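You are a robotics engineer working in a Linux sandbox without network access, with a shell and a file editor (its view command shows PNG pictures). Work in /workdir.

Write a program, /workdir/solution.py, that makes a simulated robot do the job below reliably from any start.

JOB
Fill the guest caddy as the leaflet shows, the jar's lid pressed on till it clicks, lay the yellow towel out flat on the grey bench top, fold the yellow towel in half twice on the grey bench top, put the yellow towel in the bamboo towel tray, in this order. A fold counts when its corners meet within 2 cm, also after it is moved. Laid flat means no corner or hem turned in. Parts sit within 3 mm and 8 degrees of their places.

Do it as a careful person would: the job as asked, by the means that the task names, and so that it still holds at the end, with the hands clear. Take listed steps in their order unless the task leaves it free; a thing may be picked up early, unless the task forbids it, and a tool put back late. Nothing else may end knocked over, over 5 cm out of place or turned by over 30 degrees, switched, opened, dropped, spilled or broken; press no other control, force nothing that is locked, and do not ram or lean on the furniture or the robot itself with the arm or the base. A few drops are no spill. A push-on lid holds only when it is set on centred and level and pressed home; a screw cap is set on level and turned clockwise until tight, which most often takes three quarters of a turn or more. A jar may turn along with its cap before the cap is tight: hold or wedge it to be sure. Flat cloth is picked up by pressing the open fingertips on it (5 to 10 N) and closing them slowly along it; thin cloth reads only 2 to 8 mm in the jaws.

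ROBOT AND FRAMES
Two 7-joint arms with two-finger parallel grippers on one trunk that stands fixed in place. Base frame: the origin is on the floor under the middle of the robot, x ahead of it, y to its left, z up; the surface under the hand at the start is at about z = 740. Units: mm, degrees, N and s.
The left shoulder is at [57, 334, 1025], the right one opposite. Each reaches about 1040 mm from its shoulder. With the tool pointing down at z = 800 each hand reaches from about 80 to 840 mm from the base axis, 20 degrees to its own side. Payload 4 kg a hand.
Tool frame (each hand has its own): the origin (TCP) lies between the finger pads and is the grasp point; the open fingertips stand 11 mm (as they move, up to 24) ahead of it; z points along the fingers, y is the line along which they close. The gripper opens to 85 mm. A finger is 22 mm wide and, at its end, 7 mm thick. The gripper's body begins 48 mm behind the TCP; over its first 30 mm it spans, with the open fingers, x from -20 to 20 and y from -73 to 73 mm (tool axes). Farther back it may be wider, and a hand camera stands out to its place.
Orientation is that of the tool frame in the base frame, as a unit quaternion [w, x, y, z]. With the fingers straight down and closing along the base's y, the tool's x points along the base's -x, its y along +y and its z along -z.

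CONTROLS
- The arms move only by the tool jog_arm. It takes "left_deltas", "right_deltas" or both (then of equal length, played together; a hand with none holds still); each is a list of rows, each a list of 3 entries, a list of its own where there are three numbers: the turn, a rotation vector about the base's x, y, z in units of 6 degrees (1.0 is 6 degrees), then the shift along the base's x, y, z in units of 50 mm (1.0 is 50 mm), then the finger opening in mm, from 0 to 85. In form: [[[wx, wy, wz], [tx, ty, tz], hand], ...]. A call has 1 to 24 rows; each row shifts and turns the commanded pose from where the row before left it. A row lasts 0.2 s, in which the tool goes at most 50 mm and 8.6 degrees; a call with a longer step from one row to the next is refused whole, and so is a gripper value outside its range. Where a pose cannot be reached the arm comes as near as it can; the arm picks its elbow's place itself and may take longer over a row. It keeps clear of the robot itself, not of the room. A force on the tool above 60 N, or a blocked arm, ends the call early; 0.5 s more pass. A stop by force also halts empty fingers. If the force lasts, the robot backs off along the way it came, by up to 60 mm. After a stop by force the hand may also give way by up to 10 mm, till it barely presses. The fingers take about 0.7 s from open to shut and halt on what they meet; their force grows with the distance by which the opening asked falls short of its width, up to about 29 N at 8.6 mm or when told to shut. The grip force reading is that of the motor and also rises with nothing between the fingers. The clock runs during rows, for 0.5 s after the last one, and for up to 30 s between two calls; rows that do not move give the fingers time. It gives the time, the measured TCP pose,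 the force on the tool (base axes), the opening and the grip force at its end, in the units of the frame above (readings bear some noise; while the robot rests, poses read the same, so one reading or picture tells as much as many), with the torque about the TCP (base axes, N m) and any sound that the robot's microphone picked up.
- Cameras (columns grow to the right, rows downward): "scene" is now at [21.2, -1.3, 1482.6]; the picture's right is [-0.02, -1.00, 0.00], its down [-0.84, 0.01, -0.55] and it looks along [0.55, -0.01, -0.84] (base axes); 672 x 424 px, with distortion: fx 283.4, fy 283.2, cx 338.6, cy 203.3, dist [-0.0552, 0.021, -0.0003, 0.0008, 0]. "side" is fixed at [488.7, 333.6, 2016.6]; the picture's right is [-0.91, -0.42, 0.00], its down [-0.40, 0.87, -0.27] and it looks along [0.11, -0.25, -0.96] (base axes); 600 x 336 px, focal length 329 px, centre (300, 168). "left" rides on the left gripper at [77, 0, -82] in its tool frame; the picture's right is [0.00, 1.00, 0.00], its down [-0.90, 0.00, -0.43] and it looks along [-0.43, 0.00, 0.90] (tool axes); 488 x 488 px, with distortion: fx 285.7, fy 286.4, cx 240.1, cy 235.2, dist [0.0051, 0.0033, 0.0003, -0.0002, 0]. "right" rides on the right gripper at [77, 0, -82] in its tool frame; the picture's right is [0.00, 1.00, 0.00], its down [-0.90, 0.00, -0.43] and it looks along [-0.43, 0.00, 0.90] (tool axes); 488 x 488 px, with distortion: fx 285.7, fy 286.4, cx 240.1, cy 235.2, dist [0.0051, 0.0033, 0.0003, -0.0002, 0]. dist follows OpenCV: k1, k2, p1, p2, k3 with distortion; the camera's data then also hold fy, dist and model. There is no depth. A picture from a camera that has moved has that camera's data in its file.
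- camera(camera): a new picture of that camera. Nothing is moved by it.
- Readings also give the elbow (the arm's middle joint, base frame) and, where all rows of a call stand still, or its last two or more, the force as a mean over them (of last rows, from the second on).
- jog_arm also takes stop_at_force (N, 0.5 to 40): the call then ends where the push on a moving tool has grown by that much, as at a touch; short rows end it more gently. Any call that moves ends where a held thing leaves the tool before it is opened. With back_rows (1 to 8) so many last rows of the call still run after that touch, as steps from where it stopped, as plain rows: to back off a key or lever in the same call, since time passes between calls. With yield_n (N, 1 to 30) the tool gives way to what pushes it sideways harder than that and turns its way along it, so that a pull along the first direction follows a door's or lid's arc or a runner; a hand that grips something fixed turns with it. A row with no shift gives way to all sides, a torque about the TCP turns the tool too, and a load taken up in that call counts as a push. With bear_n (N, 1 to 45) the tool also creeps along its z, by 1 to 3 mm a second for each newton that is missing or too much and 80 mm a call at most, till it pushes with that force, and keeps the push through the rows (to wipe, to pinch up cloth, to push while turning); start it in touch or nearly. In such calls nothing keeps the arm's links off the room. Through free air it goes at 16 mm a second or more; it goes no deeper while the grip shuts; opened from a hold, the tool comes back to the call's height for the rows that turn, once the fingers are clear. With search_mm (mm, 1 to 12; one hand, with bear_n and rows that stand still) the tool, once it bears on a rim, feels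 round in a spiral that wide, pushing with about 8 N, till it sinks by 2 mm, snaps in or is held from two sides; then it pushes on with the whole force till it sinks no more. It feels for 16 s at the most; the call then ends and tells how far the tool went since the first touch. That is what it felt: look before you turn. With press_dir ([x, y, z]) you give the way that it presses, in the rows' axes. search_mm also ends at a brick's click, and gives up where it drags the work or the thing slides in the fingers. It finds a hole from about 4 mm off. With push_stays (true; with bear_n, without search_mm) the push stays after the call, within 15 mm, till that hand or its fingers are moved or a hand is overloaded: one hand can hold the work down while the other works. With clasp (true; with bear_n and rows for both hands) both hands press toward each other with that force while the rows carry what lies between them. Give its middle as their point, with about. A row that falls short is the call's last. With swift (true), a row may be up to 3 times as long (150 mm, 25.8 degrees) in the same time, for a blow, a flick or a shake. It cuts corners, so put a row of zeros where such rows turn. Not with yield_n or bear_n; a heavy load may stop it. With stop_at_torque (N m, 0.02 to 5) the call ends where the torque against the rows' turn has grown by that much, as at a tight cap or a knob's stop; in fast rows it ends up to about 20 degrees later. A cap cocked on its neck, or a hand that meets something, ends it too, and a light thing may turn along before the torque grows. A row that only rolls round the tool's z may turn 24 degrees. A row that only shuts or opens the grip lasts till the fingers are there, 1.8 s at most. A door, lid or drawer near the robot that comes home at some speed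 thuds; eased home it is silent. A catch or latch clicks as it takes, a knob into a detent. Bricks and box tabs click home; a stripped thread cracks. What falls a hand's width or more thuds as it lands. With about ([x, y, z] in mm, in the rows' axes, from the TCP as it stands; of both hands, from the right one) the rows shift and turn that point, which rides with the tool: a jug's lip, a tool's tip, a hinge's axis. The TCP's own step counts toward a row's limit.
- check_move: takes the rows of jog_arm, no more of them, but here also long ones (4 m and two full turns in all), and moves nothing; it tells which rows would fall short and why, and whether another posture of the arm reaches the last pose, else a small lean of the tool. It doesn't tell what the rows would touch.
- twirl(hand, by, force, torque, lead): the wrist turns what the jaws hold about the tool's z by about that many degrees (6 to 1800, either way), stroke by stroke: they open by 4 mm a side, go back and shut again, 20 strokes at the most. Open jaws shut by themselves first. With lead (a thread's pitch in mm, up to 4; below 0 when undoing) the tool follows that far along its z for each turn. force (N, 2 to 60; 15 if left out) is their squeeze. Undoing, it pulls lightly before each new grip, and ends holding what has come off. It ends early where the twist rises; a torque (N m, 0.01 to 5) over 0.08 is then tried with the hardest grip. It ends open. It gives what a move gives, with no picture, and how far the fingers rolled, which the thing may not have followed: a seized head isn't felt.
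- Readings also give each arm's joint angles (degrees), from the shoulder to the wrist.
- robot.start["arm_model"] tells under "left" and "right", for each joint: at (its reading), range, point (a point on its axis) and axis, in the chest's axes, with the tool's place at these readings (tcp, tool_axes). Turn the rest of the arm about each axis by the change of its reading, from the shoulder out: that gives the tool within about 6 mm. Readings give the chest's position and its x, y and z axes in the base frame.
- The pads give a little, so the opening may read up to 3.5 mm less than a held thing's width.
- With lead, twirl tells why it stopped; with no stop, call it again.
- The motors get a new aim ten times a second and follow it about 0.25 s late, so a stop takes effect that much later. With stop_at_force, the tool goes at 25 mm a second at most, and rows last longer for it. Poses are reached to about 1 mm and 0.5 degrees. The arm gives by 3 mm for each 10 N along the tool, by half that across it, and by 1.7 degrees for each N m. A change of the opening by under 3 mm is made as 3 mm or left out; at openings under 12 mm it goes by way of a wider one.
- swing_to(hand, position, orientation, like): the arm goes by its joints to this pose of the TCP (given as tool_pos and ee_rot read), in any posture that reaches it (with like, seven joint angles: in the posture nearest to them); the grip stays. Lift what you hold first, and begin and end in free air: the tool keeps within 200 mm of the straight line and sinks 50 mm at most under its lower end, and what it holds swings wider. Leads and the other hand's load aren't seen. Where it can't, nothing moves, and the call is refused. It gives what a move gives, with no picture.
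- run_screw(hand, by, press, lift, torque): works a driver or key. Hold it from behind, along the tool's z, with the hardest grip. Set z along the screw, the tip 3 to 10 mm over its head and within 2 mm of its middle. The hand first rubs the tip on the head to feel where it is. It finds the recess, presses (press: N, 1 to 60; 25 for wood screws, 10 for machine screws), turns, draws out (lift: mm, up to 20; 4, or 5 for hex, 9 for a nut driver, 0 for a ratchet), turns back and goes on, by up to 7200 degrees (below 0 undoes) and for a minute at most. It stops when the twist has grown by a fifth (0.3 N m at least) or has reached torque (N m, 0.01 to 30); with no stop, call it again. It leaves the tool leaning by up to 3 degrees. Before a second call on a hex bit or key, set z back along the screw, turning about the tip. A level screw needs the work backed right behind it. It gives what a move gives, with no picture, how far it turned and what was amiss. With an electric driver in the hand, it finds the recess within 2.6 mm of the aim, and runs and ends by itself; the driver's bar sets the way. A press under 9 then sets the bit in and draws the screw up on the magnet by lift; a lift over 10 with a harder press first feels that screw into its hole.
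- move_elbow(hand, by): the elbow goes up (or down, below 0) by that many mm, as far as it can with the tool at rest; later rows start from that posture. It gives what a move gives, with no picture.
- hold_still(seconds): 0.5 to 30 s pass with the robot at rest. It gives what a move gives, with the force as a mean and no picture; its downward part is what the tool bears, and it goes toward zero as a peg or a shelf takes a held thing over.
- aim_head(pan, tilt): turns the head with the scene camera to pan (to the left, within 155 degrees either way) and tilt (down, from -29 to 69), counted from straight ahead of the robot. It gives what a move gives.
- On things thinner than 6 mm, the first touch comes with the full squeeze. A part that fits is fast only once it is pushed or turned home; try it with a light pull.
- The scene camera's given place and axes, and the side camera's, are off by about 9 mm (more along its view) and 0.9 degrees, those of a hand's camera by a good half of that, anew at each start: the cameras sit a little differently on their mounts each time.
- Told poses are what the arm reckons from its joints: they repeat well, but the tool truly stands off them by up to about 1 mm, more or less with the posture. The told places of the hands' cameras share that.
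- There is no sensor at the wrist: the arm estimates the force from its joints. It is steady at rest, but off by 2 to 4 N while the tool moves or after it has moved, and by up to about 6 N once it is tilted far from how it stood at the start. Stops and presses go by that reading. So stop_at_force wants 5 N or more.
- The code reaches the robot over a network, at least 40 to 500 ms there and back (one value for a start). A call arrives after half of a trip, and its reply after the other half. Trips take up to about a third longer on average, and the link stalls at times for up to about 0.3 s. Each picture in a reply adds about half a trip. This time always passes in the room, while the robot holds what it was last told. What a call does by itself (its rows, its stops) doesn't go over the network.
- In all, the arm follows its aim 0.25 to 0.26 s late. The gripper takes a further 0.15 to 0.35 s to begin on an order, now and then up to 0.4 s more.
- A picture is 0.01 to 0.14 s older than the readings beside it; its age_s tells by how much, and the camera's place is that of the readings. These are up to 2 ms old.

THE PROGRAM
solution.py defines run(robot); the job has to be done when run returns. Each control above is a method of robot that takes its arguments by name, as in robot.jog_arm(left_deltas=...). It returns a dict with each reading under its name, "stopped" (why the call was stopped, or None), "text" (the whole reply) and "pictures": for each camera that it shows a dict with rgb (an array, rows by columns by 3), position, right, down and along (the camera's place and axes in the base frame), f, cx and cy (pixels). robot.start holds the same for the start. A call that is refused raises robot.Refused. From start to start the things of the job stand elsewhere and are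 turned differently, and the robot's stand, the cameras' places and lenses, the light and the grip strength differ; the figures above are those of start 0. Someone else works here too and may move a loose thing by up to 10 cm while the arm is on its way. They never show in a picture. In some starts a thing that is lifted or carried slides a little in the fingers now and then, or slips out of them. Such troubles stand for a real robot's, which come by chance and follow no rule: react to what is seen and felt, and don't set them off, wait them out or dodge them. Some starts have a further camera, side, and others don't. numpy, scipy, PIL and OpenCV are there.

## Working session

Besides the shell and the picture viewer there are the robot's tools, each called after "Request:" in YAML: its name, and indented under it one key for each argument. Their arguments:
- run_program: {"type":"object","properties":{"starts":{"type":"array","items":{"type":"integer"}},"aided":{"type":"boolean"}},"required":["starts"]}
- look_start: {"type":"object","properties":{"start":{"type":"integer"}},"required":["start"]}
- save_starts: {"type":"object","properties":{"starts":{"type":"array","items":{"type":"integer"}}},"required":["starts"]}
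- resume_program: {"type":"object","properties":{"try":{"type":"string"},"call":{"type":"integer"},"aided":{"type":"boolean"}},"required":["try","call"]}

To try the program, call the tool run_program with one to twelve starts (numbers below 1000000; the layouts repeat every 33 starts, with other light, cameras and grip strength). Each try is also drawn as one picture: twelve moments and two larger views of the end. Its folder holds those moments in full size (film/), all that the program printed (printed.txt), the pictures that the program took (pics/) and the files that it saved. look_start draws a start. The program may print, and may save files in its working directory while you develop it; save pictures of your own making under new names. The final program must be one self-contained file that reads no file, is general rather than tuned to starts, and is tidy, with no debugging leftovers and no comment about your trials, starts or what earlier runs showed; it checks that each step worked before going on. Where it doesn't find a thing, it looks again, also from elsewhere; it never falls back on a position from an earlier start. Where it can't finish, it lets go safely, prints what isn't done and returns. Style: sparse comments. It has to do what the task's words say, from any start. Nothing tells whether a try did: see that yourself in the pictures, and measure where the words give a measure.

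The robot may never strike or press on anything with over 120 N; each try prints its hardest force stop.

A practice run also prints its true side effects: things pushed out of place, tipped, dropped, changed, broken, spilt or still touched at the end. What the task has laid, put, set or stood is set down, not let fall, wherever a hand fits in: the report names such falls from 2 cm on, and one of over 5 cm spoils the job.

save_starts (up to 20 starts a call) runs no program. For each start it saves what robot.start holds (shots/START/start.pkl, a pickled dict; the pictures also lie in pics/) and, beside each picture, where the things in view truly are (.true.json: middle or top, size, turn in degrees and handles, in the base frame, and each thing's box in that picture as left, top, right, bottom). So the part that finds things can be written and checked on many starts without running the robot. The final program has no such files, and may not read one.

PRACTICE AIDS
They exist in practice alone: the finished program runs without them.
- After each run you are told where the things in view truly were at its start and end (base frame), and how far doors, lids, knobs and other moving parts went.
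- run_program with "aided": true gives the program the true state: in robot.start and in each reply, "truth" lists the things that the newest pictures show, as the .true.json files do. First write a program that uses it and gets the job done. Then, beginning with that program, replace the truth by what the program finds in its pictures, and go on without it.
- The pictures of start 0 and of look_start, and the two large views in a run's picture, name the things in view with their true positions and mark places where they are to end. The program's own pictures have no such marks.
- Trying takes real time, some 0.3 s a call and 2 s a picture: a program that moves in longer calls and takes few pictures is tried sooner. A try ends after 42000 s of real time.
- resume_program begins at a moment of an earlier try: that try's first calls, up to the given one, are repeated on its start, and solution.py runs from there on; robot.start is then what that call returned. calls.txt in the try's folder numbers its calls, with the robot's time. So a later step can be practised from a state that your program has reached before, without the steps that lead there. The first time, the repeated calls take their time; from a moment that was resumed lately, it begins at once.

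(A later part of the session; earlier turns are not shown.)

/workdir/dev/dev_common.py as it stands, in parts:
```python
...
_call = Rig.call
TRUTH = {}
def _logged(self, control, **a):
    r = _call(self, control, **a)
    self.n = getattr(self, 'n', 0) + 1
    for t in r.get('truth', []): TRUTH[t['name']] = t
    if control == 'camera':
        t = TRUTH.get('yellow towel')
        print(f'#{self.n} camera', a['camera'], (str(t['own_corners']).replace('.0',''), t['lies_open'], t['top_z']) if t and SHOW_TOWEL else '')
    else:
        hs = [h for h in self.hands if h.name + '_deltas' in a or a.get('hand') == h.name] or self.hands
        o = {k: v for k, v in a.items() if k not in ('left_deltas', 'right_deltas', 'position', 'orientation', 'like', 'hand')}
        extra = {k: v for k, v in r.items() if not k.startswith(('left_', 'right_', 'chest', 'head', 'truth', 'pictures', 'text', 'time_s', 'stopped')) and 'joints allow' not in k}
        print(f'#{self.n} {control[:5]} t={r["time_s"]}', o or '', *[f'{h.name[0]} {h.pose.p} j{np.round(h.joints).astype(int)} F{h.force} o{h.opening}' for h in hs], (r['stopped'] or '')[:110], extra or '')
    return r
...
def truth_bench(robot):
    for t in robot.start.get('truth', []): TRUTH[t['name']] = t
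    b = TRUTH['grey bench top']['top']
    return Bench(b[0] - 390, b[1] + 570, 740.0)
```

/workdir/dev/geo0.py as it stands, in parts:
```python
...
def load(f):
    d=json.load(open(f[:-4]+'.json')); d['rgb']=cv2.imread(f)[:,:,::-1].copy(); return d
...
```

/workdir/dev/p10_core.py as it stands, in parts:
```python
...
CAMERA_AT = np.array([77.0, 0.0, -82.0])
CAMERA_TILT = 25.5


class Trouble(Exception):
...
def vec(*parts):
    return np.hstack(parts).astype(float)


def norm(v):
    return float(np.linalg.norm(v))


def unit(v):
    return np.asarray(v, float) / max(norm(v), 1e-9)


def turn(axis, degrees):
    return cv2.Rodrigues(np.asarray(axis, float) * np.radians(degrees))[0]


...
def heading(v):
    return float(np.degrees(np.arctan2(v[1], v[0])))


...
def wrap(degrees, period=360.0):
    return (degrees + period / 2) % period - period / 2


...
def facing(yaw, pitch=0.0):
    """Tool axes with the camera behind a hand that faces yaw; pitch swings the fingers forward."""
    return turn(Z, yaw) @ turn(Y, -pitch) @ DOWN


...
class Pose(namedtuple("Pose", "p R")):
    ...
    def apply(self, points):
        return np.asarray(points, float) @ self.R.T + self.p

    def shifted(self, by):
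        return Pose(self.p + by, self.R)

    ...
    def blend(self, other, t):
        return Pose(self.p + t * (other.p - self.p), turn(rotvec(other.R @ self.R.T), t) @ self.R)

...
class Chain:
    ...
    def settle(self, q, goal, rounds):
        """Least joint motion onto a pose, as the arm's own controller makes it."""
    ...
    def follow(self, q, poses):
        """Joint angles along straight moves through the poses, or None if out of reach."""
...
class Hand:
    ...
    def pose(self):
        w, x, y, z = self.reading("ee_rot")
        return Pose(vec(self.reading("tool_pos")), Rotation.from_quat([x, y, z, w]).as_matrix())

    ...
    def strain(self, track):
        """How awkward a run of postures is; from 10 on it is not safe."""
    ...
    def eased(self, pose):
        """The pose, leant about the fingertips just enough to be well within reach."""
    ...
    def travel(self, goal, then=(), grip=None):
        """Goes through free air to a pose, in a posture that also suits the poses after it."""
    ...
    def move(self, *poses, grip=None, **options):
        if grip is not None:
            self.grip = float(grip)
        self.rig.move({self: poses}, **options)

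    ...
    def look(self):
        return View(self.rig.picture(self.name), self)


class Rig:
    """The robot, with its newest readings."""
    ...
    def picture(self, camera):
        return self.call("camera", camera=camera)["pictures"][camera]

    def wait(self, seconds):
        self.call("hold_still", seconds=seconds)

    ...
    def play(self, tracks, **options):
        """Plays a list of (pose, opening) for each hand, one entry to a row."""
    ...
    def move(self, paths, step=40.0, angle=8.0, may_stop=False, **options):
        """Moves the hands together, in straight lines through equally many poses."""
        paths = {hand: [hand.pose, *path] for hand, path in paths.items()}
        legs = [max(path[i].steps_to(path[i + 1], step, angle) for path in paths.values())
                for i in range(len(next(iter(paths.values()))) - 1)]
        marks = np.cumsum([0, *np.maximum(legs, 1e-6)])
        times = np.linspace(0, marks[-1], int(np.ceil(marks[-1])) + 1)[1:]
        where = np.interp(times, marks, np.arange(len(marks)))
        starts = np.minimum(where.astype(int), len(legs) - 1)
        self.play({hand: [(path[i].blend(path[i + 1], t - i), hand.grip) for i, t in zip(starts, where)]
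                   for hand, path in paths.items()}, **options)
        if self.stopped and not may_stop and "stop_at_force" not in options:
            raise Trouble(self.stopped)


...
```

View /workdir/v/a.png

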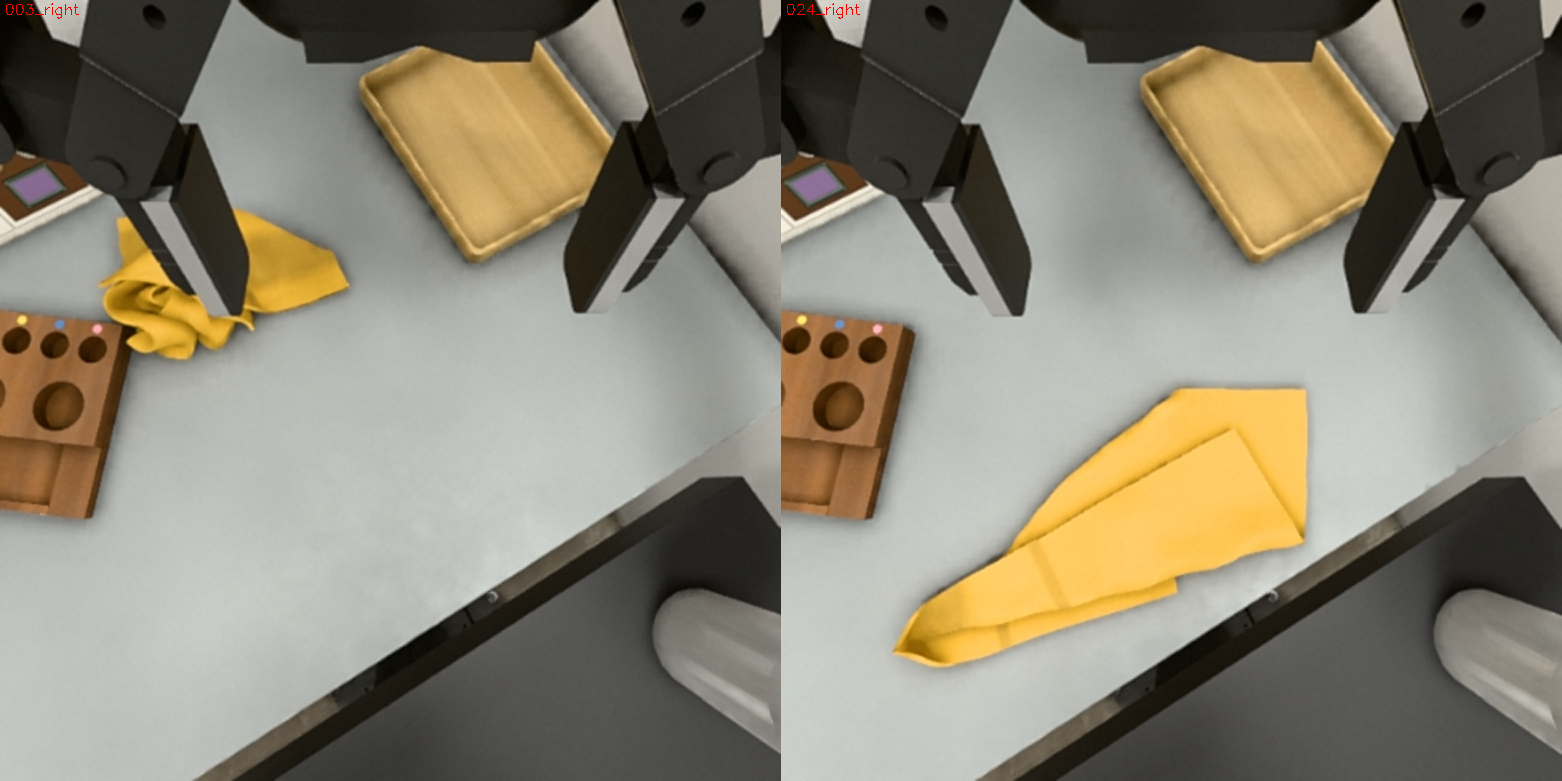

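View /workdir/v/b.png

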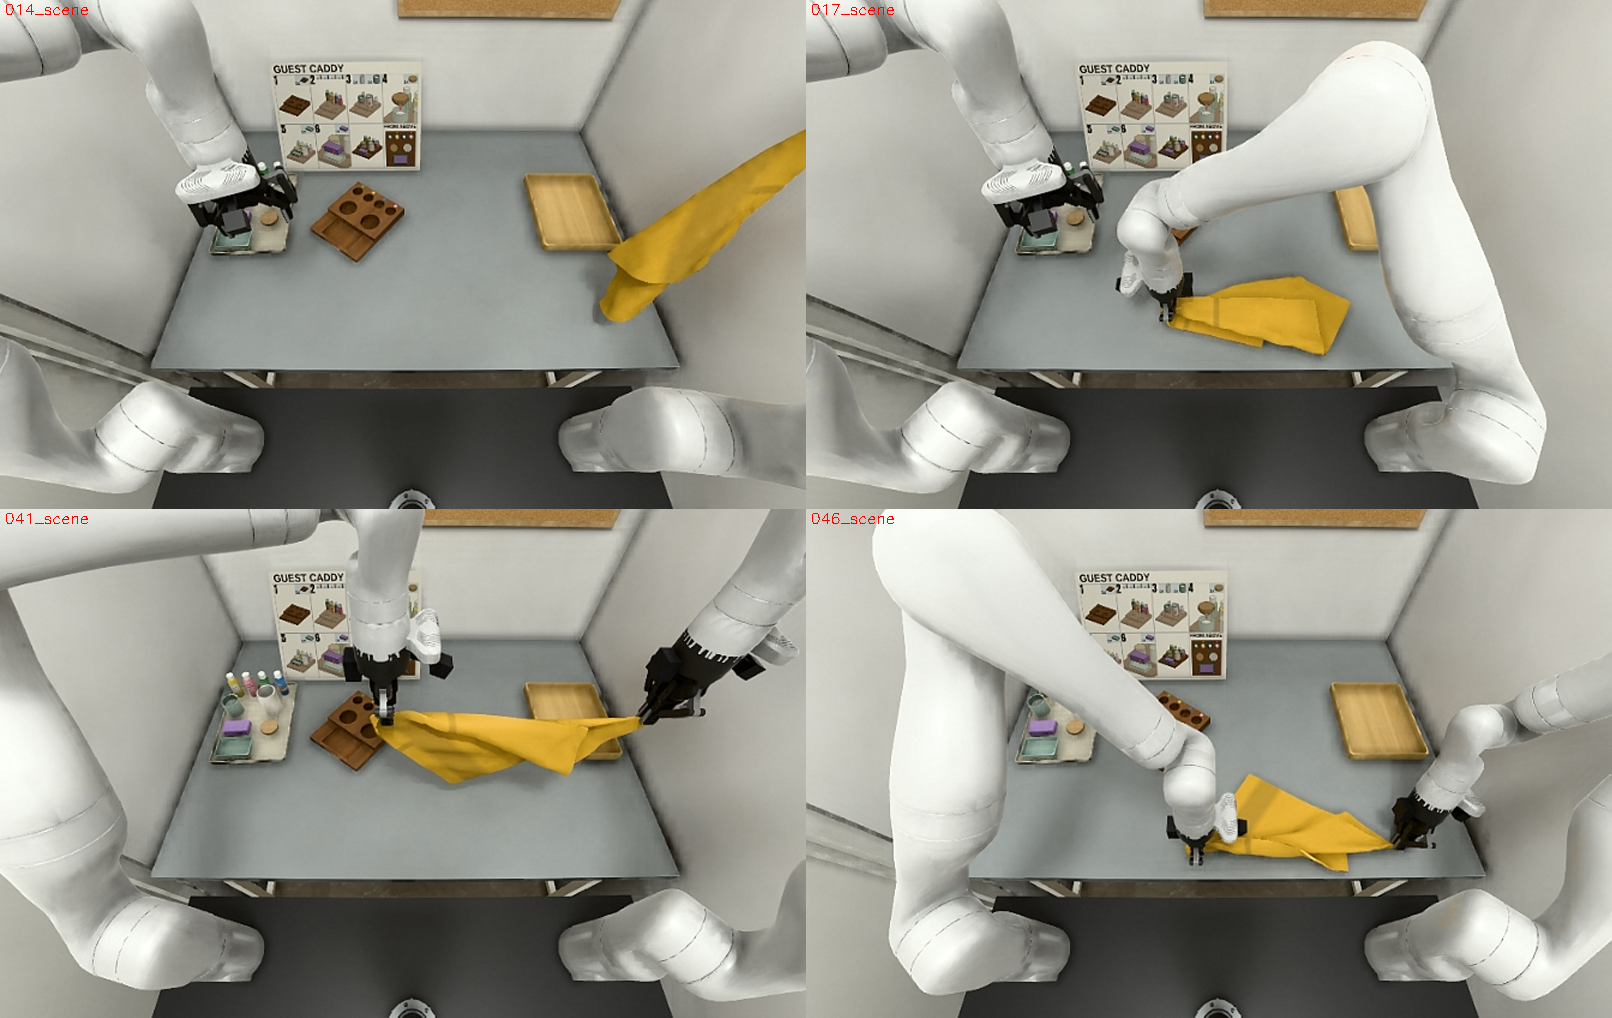

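```bash
cd /workdir; python3 - <<'E'
s=open('dev/p10_core.py').read()
old=s[s.index("        times = np.linspace(0, marks[-1]"):s.index("        if self.stopped and not may_stop")]
new='''
        def pose_at(hand, time):
            t = np.interp(time, marks, np.arange(len(marks)))
            i = min(int(t), len(legs) - 1)
            return paths[hand][i].blend(paths[hand][i + 1], t - i)

        # Rows that ask for fast joints make the arm throw its elbow outward, so they are shortened.
        times = np.linspace(0, marks[-1], int(np.ceil(marks[-1])) + 1)
        effort = np.ones(len(times) - 1)
        for hand in paths:
            track = [hand.joints]
            for time in times[1:]:
                track.append(hand.chain.settle(track[-1], pose_at(hand, time), 5)[0])
            effort = np.maximum(effort, np.abs(np.diff(track, axis=0)).max(1) / JOINT_STEP)
        spent = np.cumsum([0, *np.minimum(effort, 4)])
        times = np.interp(np.linspace(0, spent[-1], int(np.ceil(spent[-1] - 1e-6)) + 1)[1:], spent, times)
        self.play({hand: [(pose_at(hand, time), hand.grip) for time in times] for hand in paths}, **options)
'''
s=s.replace(old,new).replace("CAMERA_TILT = 25.5\n","CAMERA_TILT = 25.5\nJOINT_STEP = 10.0\n")
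open('dev/p10_core.py','w').write(s)

s=open('dev/dev_common.py').read()
s=s.replace("""def _logged(self, control, **a):
    r = _call(self, control, **a)
""","""import time as _time
_T0 = _time.time(); print('wall clock', _T0)
def _predict(h, rows):
    p, q, big = h.pose, h.joints, 0
    for w, t, g in rows:
        p = Pose(p.p + 50 * np.array(t), turn(w, 6) @ p.R)
        n = h.chain.settle(q, p, 6)[0]; big = max(big, np.abs(n - q).max()); q = n
    return q, big
def _logged(self, control, **a):
    pred = {h: _predict(h, a[h.name + '_deltas']) for h in self.hands if h.name + '_deltas' in a}
    r = _call(self, control, **a)
    for h, (q, big) in pred.items():
        if not r['stopped'] and np.abs(q - h.joints).max() > 6: print('   ELBOW?', h.name, 'predicted', q.round(), 'step', round(big, 1))
""").replace("""t={r["time_s"]}'""","""t={r["time_s"]} w={_time.time()-_T0:.0f}'""")
open('dev/dev_common.py','w').write(s)
E
cat > dev/xlib.py <<'E'
class View:
    def __init__(s,*a): pass
def corners(): return np.array(TRUTH['yellow towel']['own_corners'],float)
def tipped(h,tips,yaw,pitch=0):
    R=facing(yaw,pitch); return h.eased(Pose(vec(tips)-24*R[:,2],R))
def low(h,xy,yaw,z,g,pitch=0):
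    at=tipped(h,vec(xy[:2],z),yaw,pitch); return at.shifted(Z*11*abs(at.R[2,0])+Z*(g/2+7)*abs(at.R[2,1]))
def best_yaw(h,xy,yaw,g=36):
    def cost(y):
        at=low(h,xy,y,744,g); return h.strain(h.chain.follow(h.joints,[at.shifted(90*Z),at]))+abs(wrap(y-90*h.side))/60
    return min((wrap(yaw),wrap(yaw+180)),key=cost)
def pinch(rig,spots,g=36,f=7,z=749,steps=3):
    ats={h:low(h,s[0],s[1],z,g,*s[2:]) for h,s in spots.items()}
    for h,at in ats.items(): h.travel(at.shifted(90*Z),[at],grip=g)
    rig.move({h:[at] for h,at in ats.items()},step=30)
    rig.play({h:[(h.pose,v) for v in [g]+list(np.linspace(g,0,steps+1)[1:])+[0]] for h in ats},bear_n=f,press_dir=[0,0,-1])
def release(rig,hands,g=36,up=90):
    rig.play({h:[(h.pose,g)] for h in hands}); rig.move({h:[h.pose.shifted(up*Z)] for h in hands})
def survey(rig,x=200,y=-170,yaw=-30,z=1190,pitch=-5):
    b=rig.bench; L,R=rig.hands
    park=Pose(vec(b.front+130,230,1000),facing(70))
    if norm(L.pose.p-park.p)>20: L.travel(park)
    R.travel(R.eased(Pose(vec(b.front+x,b.middle+y,z),facing(yaw,pitch))),grip=85); R.look(); rig.picture('scene')
def seq(*ps): return {h:[p[h] for p in ps] for h in ps[0]}
def shake(rig,hands,v,n=2):
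    k=[1,-1]*n+[0]
    P={h:h.pose for h in hands}
    rig.play({h:[(P[h].shifted(np.array(v)*t),h.grip) for t in k] for h in hands},swift=True)
def kite(rig,xy,yaw):
    b=rig.bench; L,R=rig.hands; x=b.front+130; m=b.middle
    yaw=best_yaw(R,xy,yaw)
    path=[tipped(R,vec(x,m-430+540*t,1255-490*t),-90) for t in np.linspace(0,1,6)]
    pinch(rig,{R:(xy,yaw)})
    R.move(R.pose.shifted(150*Z),tipped(R,vec(b.front+240,m-240,1130),-90+wrap(yaw+90)/2),path[0],step=40); rig.wait(1)
    R.move(*path[1:],tipped(R,vec(x,m+115,756),-90),step=35); release(rig,[R])
def crown(rig,a,c,shakes=True):
    b=rig.bench; L,R=rig.hands; u=unit((c-a)[:2]); hd=heading(u); ym=b.middle-170
    yl=best_yaw(L,a[:2]+u*22,hd); yr=best_yaw(R,c[:2]-u*22,hd); tn=wrap(-90-hd)
    pinch(rig,{R:(c[:2]-u*22,yr),L:(a[:2]+u*22,yl)})
    def both(x,z,s): return {L:tipped(L,vec(x,ym+s/2,z),yl+tn),R:tipped(R,vec(x,ym-s/2,z),yr+tn)}
    rig.move(seq(both(b.front+170,880,420),both(b.front+300,1030,420)),step=35); rig.picture('scene')
    rig.move(seq(both(b.front+300,1030,480)),step=3,stop_at_force=5); rig.wait(.5)
    s=(L.pose.apply([0,0,24])-R.pose.apply([0,0,24]))[1]; print('span',s); s-=12
    rig.move(seq(both(b.front+300,1060,s))); rig.picture('scene')
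    shake(rig,(L,R),[0,0,45]); rig.picture('scene'); shake(rig,(L,R),[45,0,0]); rig.picture('scene')
    rig.move(seq(both(b.front+350,1010,s))); rig.wait(1)
    rig.move(seq(both(b.front+230,890,s),both(b.front+90,775,s),both(b.front+70,756,s)),step=25); release(rig,(L,R))
def flat(rig,a,c,body):
    b=rig.bench; L,R=rig.hands; u=unit((c-a)[:2]); hd=heading(u); ym=b.middle-170
    n=np.array([-u[1],u[0]]); n*=np.sign(n@(body-a)[:2])
    ia,ic=unit(n+u),unit(n-u); tn=wrap(-90-hd)
    yl=best_yaw(L,a[:2]+ia*22,heading(ia)); yr=best_yaw(R,c[:2]+ic*22,heading(ic))
    pinch(rig,{R:(c[:2]+ic*22,yr),L:(a[:2]+ia*22,yl)})
    def both(x,z,s): return {L:tipped(L,vec(x,ym+s/2,z),yl+tn),R:tipped(R,vec(x,ym-s/2,z),yr+tn)}
    rig.move(seq({h:h.pose.shifted(130*Z) for h in (L,R)},both(b.front+150,1170,240)),step=35); rig.picture('scene')
    rig.move(seq(both(b.front+150,1170,300)),step=3,stop_at_force=5); rig.wait(.5)
    s=(L.pose.apply([0,0,24])-R.pose.apply([0,0,24]))[1]; print('span',s); s-=8
    rig.move(seq(both(b.front+60,1150,s))); rig.wait(1); rig.picture('scene')
    rig.move(seq(both(b.front+100,1070,s),both(b.front+390,800,s),both(b.front+450,754,s)),step=25); rig.picture('scene'); release(rig,(L,R))
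E
cat > dev/x2.py <<'E'
def run(robot):
    rig=Rig(robot); b=rig.bench=truth_bench(robot); L,R=rig.hands
    survey(rig,330,-120)
    C=corners(); c=C[2]; inward=unit((np.array(TRUTH['yellow towel'].get('centre',C.mean(0)))-c)[:2])
    kite(rig,c[:2]+inward*22,heading(inward))
    survey(rig,170,-130); C=corners()
    crown(rig,C[2],C[0])
    survey(rig); C=corners()
    a,c=(C[2],C[3]) if C[3][0]>C[1][0] else (C[1],C[0])
    flat(rig,a,c,vec(b.front+50,b.middle-170,740))
    survey(rig,240,-130,-90)
E
cat dev/p10_core.py dev/dev_common.py dev/xlib.py dev/x2.py > solution.py; python3 - <<'E'
import json,glob
for i in (0,1,2,16):
  for t in json.load(open(f'/workdir/shots/{i}/pics/'+[f for f in __import__('os').listdir(f'/workdir/shots/{i}/pics') if f.endswith('scene.true.json')][0]))['things']:
    if t['name']=='yellow towel': print(t)
E
python3 dev/mock.py 0 | cut -c1-200 | head -20
```

```text
{'name': 'yellow towel', 'centre': [638.0, -74.0, 762.0], 'corners': [[608.0, 18.0, 760.0], [550.0, -215.0, 747.0], [598.0, -216.0, 745.0], [742.0, -32.0, 759.0]], 'top_z': 804.0, 'own_corners': [[625.0, 11.0, 743.0], [557.0, -100.0, 752.0], [550.0, -215.0, 747.0], [670.0, 14.0, 776.0]], 'lies_open': 0.25, 'box': [335, 149, 408, 195]}
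{'name': 'yellow towel', 'centre': [624.0, -106.0, 762.0], 'corners': [[634.0, 0.0, 743.0], [490.0, -200.0, 747.0], [534.0, -222.0, 744.0], [738.0, -105.0, 743.0]], 'top_z': 800.0, 'own_corners': [[634.0, 0.0, 743.0], [542.0, -96.0, 749.0], [490.0, -200.0, 747.0], [690.0, -43.0, 762.0]], 'lies_open': 0.26, 'box': [339, 128, 420, 200]}
{'name': 'yellow towel', 'centre': [726.0, -122.0, 761.0], 'corners': [[673.0, -24.0, 748.0], [656.0, -275.0, 746.0], [704.0, -267.0, 748.0], [830.0, -72.0, 751.0]], 'top_z': 798.0, 'own_corners': [[673.0, -24.0, 748.0], [654.0, -162.0, 756.0], [656.0, -275.0, 746.0], [750.0, -48.0, 758.0]], 'lies_open': 0.26, 'box': [307, 142, 392, 197]}
{'name': 'yellow towel', 'centre': [690.0, -209.0, 761.0], 'corners': [[676.0, -97.0, 746.0], [571.0, -324.0, 746.0], [617.0, -337.0, 743.0], [796.0, -174.0, 743.0]], 'top_z': 799.0, 'own_corners': [[676.0, -97.0, 746.0], [591.0, -193.0, 759.0], [571.0, -324.0, 746.0], [766.0, -149.0, 763.0]], 'lies_open': 0.26, 'box': [320, 148, 405, 207]}
wall clock 1798570467.3677197
#1 jog_a t=0.0 w=0  l [340.3 230.1 999.5] j[-37   7 -61 112   6  65  83] F[0. 0. 0.] o85.0  
#2 jog_a t=0.0 w=0  r [ 536.1 -131.6 1189.8] j[  8  27 -25  48   8 100 122] F[0. 0. 0.] o85.0  
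#3 camera right ('[[625, 11, 743], [557, -100, 752], [550, -215, 747], [670, 14, 776]]', 0.25, 804.0)
#4 camera scene ('[[625, 11, 743], [557, -100, 752], [550, -215, 747], [670, 14, 776]]', 0.25, 804.0)
#5 jog_a t=0.0 w=0  r [ 561.6 -196.3  863. ] j[13 39 -2 87  2 55 42] F[0. 0. 0.] o36.0  
#6 jog_a t=0.0 w=0  r [ 561.2 -196.5  773.1] j[14 47 -2 91  2 43 42] F[0. 0. 0.] o36.0  
#7 jog_a t=0.0 w=0 {'bear_n': 7, 'press_dir': [0, 0, -1]} r [ 561.2 -196.5  773.1] j[14 47 -2 91  2 43 42] F[0. 0. 0.] o3.5  
#8 jog_a t=0.0 w=0  r [ 334.6 -437.9 1278.3] j[ -8  -9  10  73   2 102 109] F[0. 0. 0.] o3.5  
#9 hold_ t=0.0 w=0 {'seconds': 1} l [340.3 230.1 999.5] j[-37   7 -61 112   6  65  83] F[0. 0. 0.] o85.0 r [ 334.6 -437.9 1278.3] j[ -8  -9  10  73   2 102 109] F[0. 0. 0.] o3.5  
#10 jog_a t=0.0 w=0  r [340. 105. 780.] j[ 47  47 -17  90  18  45  18] F[0. 0. 0.] o3.5  
#11 jog_a t=0.0 w=0  r [340. 105. 780.] j[ 47  47 -17  90  18  45  18] F[0. 0. 0.] o36.0  
#12 jog_a t=0.0 w=0  r [340. 105. 870.] j[ 45  40 -20  86  15  57  21] F[0. 0. 0.] o36.0  
#13 jog_a t=0.0 w=0  r [ 379.3 -140.4 1190. ] j[ -1  12 -37  69   3 101 115] F[0. 0. 0.] o85.0  
#14 camera right ('[[625, 11, 743], [557, -100, 752], [550, -215, 747], [670, 14, 776]]', 0.25, 804.0)
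#15 camera scene ('[[625, 11, 743], [557, -100, 752], [550, -215, 747], [670, 14, 776]]', 0.25, 804.0)
#16 jog_a t=0.0 w=1  r [618.1  -9.9 863. ] j[ 25  56 -13  52  11  73  36] F[0. 0. 0.] o36.0  
#17 jog_a t=0.0 w=1  l [ 555.2 -192.3  865.7] j[ 37  67 -40  33  38  80  50] F[0. 0. 0.] o36.0  
#18 jog_a t=0.0 w=1  l [ 554.8 -192.1  775.7] j[ 36  72 -39  40  40  70  47] F[0. 0. 0.] o36.0 r [617.7 -10.  773. ] j[ 25  61 -12  58  12  62  35] F[0. 0. 0.] o36.0  
#19 jog_a t=0.0 w=1 {'bear_n': 7, 'press_dir': [0, 0, -1]} l [ 554.8 -192.1  775.7] j[ 36  72 -39  40  40  70  47] F[0. 0. 0.] o3.5 r [617.7 -10.  773. ] j[ 25  61 -12  58  12  62  35] F[0. 0. 0.] o3.Traceback (most recent call last):
  File "/workdir/dev/mock.py", line 37, in <module>
    t=time.time(); ns['run'](Mock(int(sys.argv[1]),ns)); print(time.time()-t)
                   ~~~~~~~~~^^^^^^^^^^^^^^^^^^^^^^^^^^^
  File "solution.py", line 513, in run
    crown(rig,C[2],C[0])
    ~~~~~^^^^^^^^^^^^^^^
  File "solution.py", line 492, in crown
    shake(rig,(L,R),[0,0,45]); rig.picture('scene'); shake(rig,(L,R),[45,0,0]); rig.picture('scene')
    ~~~~~^^^^^^^^^^^^^^^^^^^^
  File "solution.py", line 475, in shake
    rig.play({h:[(P[h].shifted(np.array(v)*t),h.grip) for t in k] for h in hands},swift=True)
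    ~~~~~~~~^^^^^^^^^^^^^^^^^^^^^^^^^^^^^^^^^^^^^^^^^^^^^^^^^^^^^^^^^^^^^^^^^^^^^^^^^^^^^^^^^
  File "solution.py", line 367, in play
    self.call("jog_arm", **{key: value[first:first + 24] for key, value in rows.items()}, **options)
    ~~~~~~~~~^^^^^^^^^^^^^^^^^^^^^^^^^^^^^^^^^^^^^^^^^^^^^^^^^^^^^^^^^^^^^^^^^^^^^^^^^^^^^^^^^^^^^^^
  File "solution.py", line 428, in _logged
    r = _call(self, control, **a)
  File "solution.py", line 341, in call
    reply = getattr(self.robot, control)(**arguments)
  File "/workdir/dev/mock.py", line 25, in jog_arm
    assert np.linalg.norm(w)*6<=8.6 and np.linalg.norm(t)<=1.0001
           ^^^^^^^^^^^^^^^^^^^^^^^^^^^^^^^^^^^^^^^^^^^^^^^^^^^^^^
AssertionError
```

Request:
run_program:
  starts: [0,1,2]
  aided: true

```text
start 0: the program ran to its end; ended at 114 s after 57 calls; force stops 0; side effects: none; picture: runs/007_start0/film.png
truly, at the start (base frame, mm): walnut guest caddy middle [597.0, 142.0, 753.0], turned -128.0 degrees; green shampoo bottle middle [738.0, 417.0, 786.0], turned -87.0 degrees; yellow conditioner bottle middle [733.0, 507.0, 786.0], turned -87.0 degrees; blue shower gel bottle middle [740.0, 372.0, 786.0], turned -87.0 degrees; pink body milk bottle middle [735.0, 462.0, 786.0], turned -87.0 degrees; cotton pad jar middle [667.0, 501.0, 769.0], turned -173.0 degrees; white tumbler middle [669.0, 388.0, 785.0], turned -87.0 degrees; guest soap dish middle [532.0, 464.0, 754.0], turned -87.0 degrees; lavender soap bar middle [597.0, 475.0, 758.0], turned -87.0 degrees; wooden jar lid middle [599.0, 385.0, 754.0], turned -87.0 degrees; yellow towel middle [638.0, -74.0, 762.0], its own corners [[625.0, 11.0, 743.0], [557.0, -100.0, 752.0], [550.0, -215.0, 747.0], [670.0, 14.0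, 776.0]], 25% lying open; grey bench top top [600.0, -10.0, 740.0], turned -90.0 degrees; bamboo towel tray top [630.0, -450.0, 746.0], turned -90.0 degrees; cream toiletries tray middle [632.0, 432.0, 746.0], turned -87.0 degrees; guest caddy leaflet middle [891.0, 176.0, 873.0], turned -90.0 degrees
truly, at the end (base frame, mm): walnut guest caddy middle [597.0, 142.0, 753.0], turned -128.0 degrees; green shampoo bottle middle [738.0, 417.0, 786.0], turned -87.0 degrees; yellow conditioner bottle middle [733.0, 507.0, 786.0], turned -87.0 degrees; blue shower gel bottle middle [740.0, 372.0, 786.0], turned -87.0 degrees; pink body milk bottle middle [735.0, 462.0, 786.0], turned -87.0 degrees; cotton pad jar middle [667.0, 501.0, 769.0], turned -173.0 degrees; white tumbler middle [669.0, 388.0, 785.0], turned -87.0 degrees; guest soap dish middle [532.0, 464.0, 754.0], turned -87.0 degrees; lavender soap bar middle [597.0, 475.0, 758.0], turned -87.0 degrees; wooden jar lid middle [599.0, 385.0, 754.0], turned -87.0 degrees; yellow towel middle [420.0, 54.0, 761.0], its own corners [[443.0, -55.0, 743.0], [517.0, 21.0, 749.0], [221.0, 70.0, 755.0], [416.0, 113.0, 744.0]], 31% lying open; grey bench top top [600.0, -10.0, 740.0], turned -90.0 degrees; bamboo towel tray top [628.0, -458.0, 746.0], turned -90.0 degrees; cream toiletries tray middle [632.0, 432.0, 746.0], turned -87.0 degrees
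[0, 0, -1]} l [468.6  67.8 877.7] j[  2  44 -51  93  37  60 104] F[-3.9 18.9 -1.3] o0.0 r [446.  -41.6 840.1] j[ 20  38 -23  97  16  46  40] F[  2.3 -20.8   1.6] o0.0  
   ELBOW? right predicted [-21.  -0. -26.  80.  -0. 101. 130.] step 9.4
#43 jog_a t=90.3 w=741  l [ 356.6  -68.  1196.9] j[ 33  30 -47  47  24 106  68] F[ 0.5  0.3 -0.5] o0.0 r [ 355.3 -289.9 1194.7] j[-13  -3 -21  82   1  98 128] F[ 0.9 -1.4 -1. ] o0.0  
#44 camera scene ('[[443, -55, 743], [517, 21, 749], [221, 70, 755], [416, 113, 744]]', 0.31, 808.0)
#45 jog_a t=93.8 w=753 {'stop_at_force': 5} l [ 359.2  -28.7 1193.7] j[ 25  25 -48  54  20 103  71] F[-1.9 -0.2 -0.1] o0.0 r [ 360.7 -329.4 1195. ] j[-16  -1 -16  80   0 101 135] F[ 0.4  0.4 -1.8] o0.0  
#46 hold_ t=94.9 w=756 {'seconds': 0.5} l [ 359.3  -28.8 1193.6] j[ 25  25 -48  54  21 103  71] F[-1.9  0.  -0.4] o0.0 r [ 360.6 -329.2 1194.9] j[-16  -1 -16  80   0 101 135] F[ 0.3  0.4 -1.8] o0.0  
span 299.1953633891617
#47 jog_a t=96.2 w=760  l [ 269.6  -34.3 1174.5] j[ 30  22 -51  64  17 102  60] F[-1.3  0.1  0.9] o0.0 r [ 269.8 -326.5 1173.6] j[-18 -14 -12  94  -3  99 140] F[ 1.9 -1.   0.4] o0.0  
#48 hold_ t=97.8 w=765 {'seconds': 1} l [ 270.   -34.1 1174.3] j[ 29  22 -51  63  17 102  60] F[-1.2  0.3  0.8] o0.0 r [ 269.9 -326.5 1173.6] j[-18 -14 -12  94  -3  99 140] F[ 1.8 -1.1  0.3] o0.0  
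#49 camera scene ('[[443, -55, 743], [517, 21, 749], [221, 70, 755], [416, 113, 744]]', 0.31, 808.0)
#50 jog_a t=103.8 w=783  l [659.9 -35.2 779.5] j[ 22  72 -35  38  35  75  92] F[-0.1  0.   0.4] o0.0 r [ 659.9 -325.7  777.9] j[ -6  56 -14  70  14  56 126] F[ 1.5 -1.1  1.2] o0.0  
#51 camera scene ('[[443, -55, 743], [517, 21, 749], [221, 70, 755], [416, 113, 744]]', 0.31, 808.0)
#52 jog_a t=106.1 w=790  l [660.  -34.7 778.4] j[ 22  72 -35  38  35  75  92] F[-0.3 -0.5  0.5] o36.0 r [ 659.9 -325.6  778.1] j[ -6  56 -14  70  14  56 126] F[ 2.  -0.7  0.8] o36.0  
#53 jog_a t=107.3 w=793  l [660.4 -33.8 868.6] j[ 23  68 -38  30  35  86  94] F[-0.6  0.4 -1.6] o36.0 r [ 660.3 -325.5  868.7] j[ -6  49 -14  66  11  67 128] F[ 0.3 -0.7 -1.9] o36.0  
#54 jog_a t=110.4 w=801  l [339.5 229.1 999.8] j[-27   4 -49 113   4  64  86] F[ 0.1  0.2 -0.9] o36.0  
#55 jog_a t=113.3 w=809  r [ 449.8 -139.4 1190.9] j[ 14  17 -13  61  -1 101  63] F[ 1.4 -1.5  0. ] o85.0  
#56 camera right ('[[443, -55, 743], [517, 21, 749], [221, 70, 755], [416, 113, 744]]', 0.31, 808.0)
#57 camera scene ('[[443, -55, 743], [517, 21, 749], [221, 70, 755], [416, 113, 744]]', 0.31, 808.0)

start 1: the program crashed; ended at 46 s after 20 calls; force stops 0; side effects: none; picture: runs/007_start1/film.png
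truly, at the start (base frame, mm): walnut guest caddy middle [639.0, 139.0, 753.0], turned 8.0 degrees; green shampoo bottle middle [730.0, 423.0, 786.0], turned -87.0 degrees; yellow conditioner bottle middle [725.0, 513.0, 786.0], turned -87.0 degrees; blue shower gel bottle middle [732.0, 378.0, 786.0], turned -87.0 degrees; pink body milk bottle middle [727.0, 468.0, 786.0], turned -87.0 degrees; cotton pad jar middle [656.0, 489.0, 769.0], turned -87.0 degrees; white tumbler middle [661.0, 394.0, 785.0], turned -87.0 degrees; guest soap dish middle [524.0, 470.0, 754.0], turned -87.0 degrees; lavender soap bar middle [589.0, 481.0, 758.0], turned -87.0 degrees; wooden jar lid middle [591.0, 391.0, 754.0], turned -87.0 degrees; yellow towel middle [624.0, -106.0, 762.0], its own corners [[634.0, 0.0, 743.0], [542.0, -96.0, 749.0], [490.0, -200.0, 747.0], [690.0, -43.0, 762.0]], 26% lying open; grey bench top top [600.0, -10.0, 740.0], turned -90.0 degrees; bamboo towel tray top [630.0, -450.0, 746.0], turned -90.0 degrees; cream toiletries tray middle [624.0, 437.0, 746.0], turned -87.0 degrees; bamboo towel tray middle [630.0, -450.0, 754.0], turned -90.0 degrees
truly, at the end (base frame, mm): walnut guest caddy middle [639.0, 139.0, 753.0], turned 8.0 degrees; green shampoo bottle middle [730.0, 423.0, 786.0], turned -87.0 degrees; yellow conditioner bottle middle [725.0, 513.0, 786.0], turned -87.0 degrees; blue shower gel bottle middle [732.0, 378.0, 786.0], turned -87.0 degrees; pink body milk bottle middle [727.0, 468.0, 786.0], turned -87.0 degrees; cotton pad jar middle [656.0, 489.0, 769.0], turned -87.0 degrees; white tumbler middle [661.0, 394.0, 785.0], turned -87.0 degrees; guest soap dish middle [524.0, 470.0, 754.0], turned -87.0 degrees; lavender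 soap bar middle [589.0, 481.0, 758.0], turned -87.0 degrees; wooden jar lid middle [591.0, 391.0, 754.0], turned -87.0 degrees; yellow towel middle [624.0, -106.0, 762.0], its own corners [[634.0, 0.0, 743.0], [542.0, -95.0, 749.0], [488.0, -197.0, 747.0], [690.0, -43.0, 762.0]], 26% lying open; grey bench top top [600.0, -10.0, 740.0], turned -90.0 degrees; bamboo towel tray top [630.0, -450.0, 746.0], turned -90.0 degrees; bamboo towel tray middle [630.0, -450.0, 754.0], turned -90.0 degrees
3] F[1.  0.7 0.4] o84.9  
#14 camera right ('[[634, 0, 743], [542, -95, 749], [488, -197, 747], [690, -43, 762]]', 0.26, 800.0)
#15 camera scene ('[[634, 0, 743], [542, -95, 749], [488, -197, 747], [690, -43, 762]]', 0.26, 800.0)
#16 jog_a t=33.7 w=114  r [621.2 -16.9 863.9] j[ 24  56 -14  52  12  73  18] F[0.1 0.2 0. ] o36.3  
   ELBOW? left predicted [ 41.  63. -27.  40.  25.  81.  68.] step 9.7
#17 jog_a t=36.2 w=121  l [441.6 -28.6 913.9] j[ 27  39 -29  81  20  65  62] F[-0.9  1.2 -0.5] o36.0  {'left hand out of reach, approached as far as the arm can': 'row 9 (row 9: the arm would meet the other arm; short by 35.0 mm and 1.0 degrees)'}
   ELBOW? left predicted [ 41.  68. -26.  46.  25.  70.  67.] step 6.5
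   ELBOW? right predicted [ 24.  61. -13.  58.  13.  62.  17.] step 1.6
#18 jog_a t=40.1 w=133  l [441.2 -29.5 913.6] j[ 27  39 -29  81  20  65  62] F[-0.5  1.6 -0.4] o36.0 r [621.4 -17.  851.8] j[   8   83 -103   52   92  104   -8] F[ 1.  -0.8  1.2] o36.3  {'left hand out of reach, approached as far as the arm can': 'row 1 (row 1: the arm would meet the other arm; short by 26.0 mm and 1.0 degrees)'}
#19 jog_a t=42.5 w=142 {'bear_n': 7, 'press_dir': [0, 0, -1]} l [441.3 -29.3 902. ] j[ 27  40 -29  82  20  63  61] F[-0.3  0.3 -0.6] o0.0 r [621.1 -17.4 844.9] j[   8   84 -102   53   92  103   -8] F[-0.1 -0.7  0.8] o0.0  
#20 jog_a t=46.0 w=160  l [404.1   7.5 903.2] j[ 11  42 -54  93  36  65 138] F[-0.8  0.3 -0.3] o0.0 r [ 472.9 -242.9  882.4] j[ -31   72 -100  104   71   95 -110] F[0.9 1.2 0.7] o0.0 stopped in row 14 (right hand): the arm was blocked (forearm on something outside); the commanded pose is now  {'the right forearm leant on something, up to 22 N': '', 'stops so far': 1}
Traceback (most recent call last):
  File "solution.py", line 513, in run
    crown(rig,C[2],C[0])
    ~~~~~^^^^^^^^^^^^^^^
  File "solution.py", line 488, in crown
    rig.move(seq(both(b.front+170,880,420),both(b.front+300,1030,420)),step=35); rig.picture('scene')
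    ~~~~~~~~^^^^^^^^^^^^^^^^^^^^^^^^^^^^^^^^^^^^^^^^^^^^^^^^^^^^^^^^^^^^^^^^^^^
  File "solution.py", line 395, in move
    raise Trouble(self.stopped)
<run_path>.Trouble: stopped in row 14 (right hand): the arm was blocked (forearm on something outside); the commanded pose is now the measured one

start 2: the program crashed; ended at 18 s after 8 calls; force stops 0; side effects: none; picture: runs/007_start2/film.png
truly, at the start (base frame, mm): walnut guest caddy middle [603.0, 138.0, 753.0], turned -1.0 degrees; green shampoo bottle middle [726.0, 401.0, 786.0], turned -94.0 degrees; yellow conditioner bottle middle [732.0, 491.0, 786.0], turned -94.0 degrees; blue shower gel bottle middle [723.0, 357.0, 786.0], turned -94.0 degrees; pink body milk bottle middle [729.0, 446.0, 786.0], turned -94.0 degrees; cotton pad jar middle [661.0, 476.0, 769.0], turned -94.0 degrees; white tumbler middle [655.0, 381.0, 785.0], turned -94.0 degrees; guest soap dish middle [528.0, 473.0, 754.0], turned -94.0 degrees; lavender soap bar middle [594.0, 475.0, 758.0], turned -94.0 degrees; wooden jar lid middle [585.0, 386.0, 754.0], turned -94.0 degrees; yellow towel middle [726.0, -122.0, 761.0], its own corners [[673.0, -24.0, 748.0], [654.0, -162.0, 756.0], [656.0, -275.0, 746.0], [750.0, -48.0, 758.0]], 26% lying open; grey bench top top [600.0, -10.0, 740.0], turned -90.0 degrees; bamboo towel tray top [630.0, -450.0, 746.0], turned -90.0 degrees; cream toiletries tray middle [623.0, 428.0, 746.0], turned -94.0 degrees
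truly, at the end (base frame, mm): walnut guest caddy middle [603.0, 138.0, 753.0], turned -1.0 degrees; green shampoo bottle middle [726.0, 401.0, 786.0], turned -94.0 degrees; yellow conditioner bottle middle [732.0, 491.0, 786.0], turned -94.0 degrees; blue shower gel bottle middle [723.0, 357.0, 786.0], turned -94.0 degrees; pink body milk bottle middle [729.0, 446.0, 786.0], turned -94.0 degrees; cotton pad jar middle [661.0, 476.0, 769.0], turned -94.0 degrees; white tumbler middle [655.0, 381.0, 785.0], turned -94.0 degrees; guest soap dish middle [528.0, 473.0, 754.0], turned -94.0 degrees; lavender soap bar middle [594.0, 475.0, 758.0], turned -94.0 degrees; wooden jar lid middle [585.0, 386.0, 754.0], turned -94.0 degrees; yellow towel middle [726.0, -122.0, 761.0], its own corners [[673.0, -24.0, 748.0], [654.0, -162.0, 756.0], [653.0, -272.0, 746.0], [750.0, -48.0, 759.0]], 26% lying open; grey bench top top [600.0, -10.0, 740.0], turned -90.0 degrees; bamboo towel tray top [630.0, -450.0, 746.0], turned -90.0 degrees; bamboo towel tray middle [630.0, -450.0, 754.0], turned -90.0 degrees; cream toiletries tray middle [623.0, 428.0, 746.0], turned -94.0 degrees
wall clock 1798570570.3339484
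#1 jog_a t=2.5 w=5  l [ 339.2  229.8 1000.2] j[  0   2 -20 113   1  64  89] F[ 0.2 -0.6 -0.2] o85.2  
#2 jog_a t=4.2 w=9  r [ 535.8 -131.9 1190. ] j[  8  27 -26  48   8 100 122] F[-0.7  1.   1.7] o85.2  
#3 camera right ('[[673, -24, 748], [654, -162, 756], [656, -275, 746], [750, -48, 758]]', 0.26, 798.0)
#4 camera scene ('[[673, -24, 748], [654, -162, 756], [656, -275, 746], [750, -48, 758]]', 0.26, 798.0)
#5 jog_a t=7.9 w=19  r [ 665.5 -255.3  863.6] j[ 5 50 -4 63  3 67 57] F[-0.7 -0.2  1.3] o36.0  
#6 jog_a t=9.4 w=24  r [ 665.5 -254.   772.5] j[ 5 56 -4 68  4 56 56] F[-0.2 -1.1  1.5] o36.0  
#7 jog_a t=16.8 w=91 {'bear_n': 7, 'press_dir': [0, 0, -1]} r [ 666.3 -254.8  767.6] j[ 5 57 -4 68  4 54 56] F[-1.1 -0.4  7.9] o3.2  
#8 jog_a t=18.1 w=102  r [ 665.  -255.5  850.1] j[ 5 50 -4 65  4 64 56] F[-0.5  1.   1.1] o0.0 stopped in row 3 (right hand): the held thing left the tool; the commanded pose is now the measured one 
Traceback (most recent call last):
  File "solution.py", line 511, in run
    kite(rig,c[:2]+inward*22,heading(inward))
    ~~~~^^^^^^^^^^^^^^^^^^^^^^^^^^^^^^^^^^^^^
  File "solution.py", line 481, in kite
    R.move(R.pose.shifted(150*Z),tipped(R,vec(b.front+240,m-240,1130),-90+wrap(yaw+90)/2),path[0],step=40); rig.wait(1)
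    ~~~~~~^^^^^^^^^^^^^^^^^^^^^^^^^^^^^^^^^^^^^^^^^^^^^^^^^^^^^^^^^^^^^^^^^^^^^^^^^^^^^^^^^^^^^^^^^^^^^^^^
  File "solution.py", line 306, in move
    self.rig.move({self: poses}, **options)
    ~~~~~~~~~~~~~^^^^^^^^^^^^^^^^^^^^^^^^^^
  File "solution.py", line 395, in move
    raise Trouble(self.stopped)
<run_path>.Trouble: stopped in row 3 (right hand): the held thing left the tool; the commanded pose is now the measured one
```

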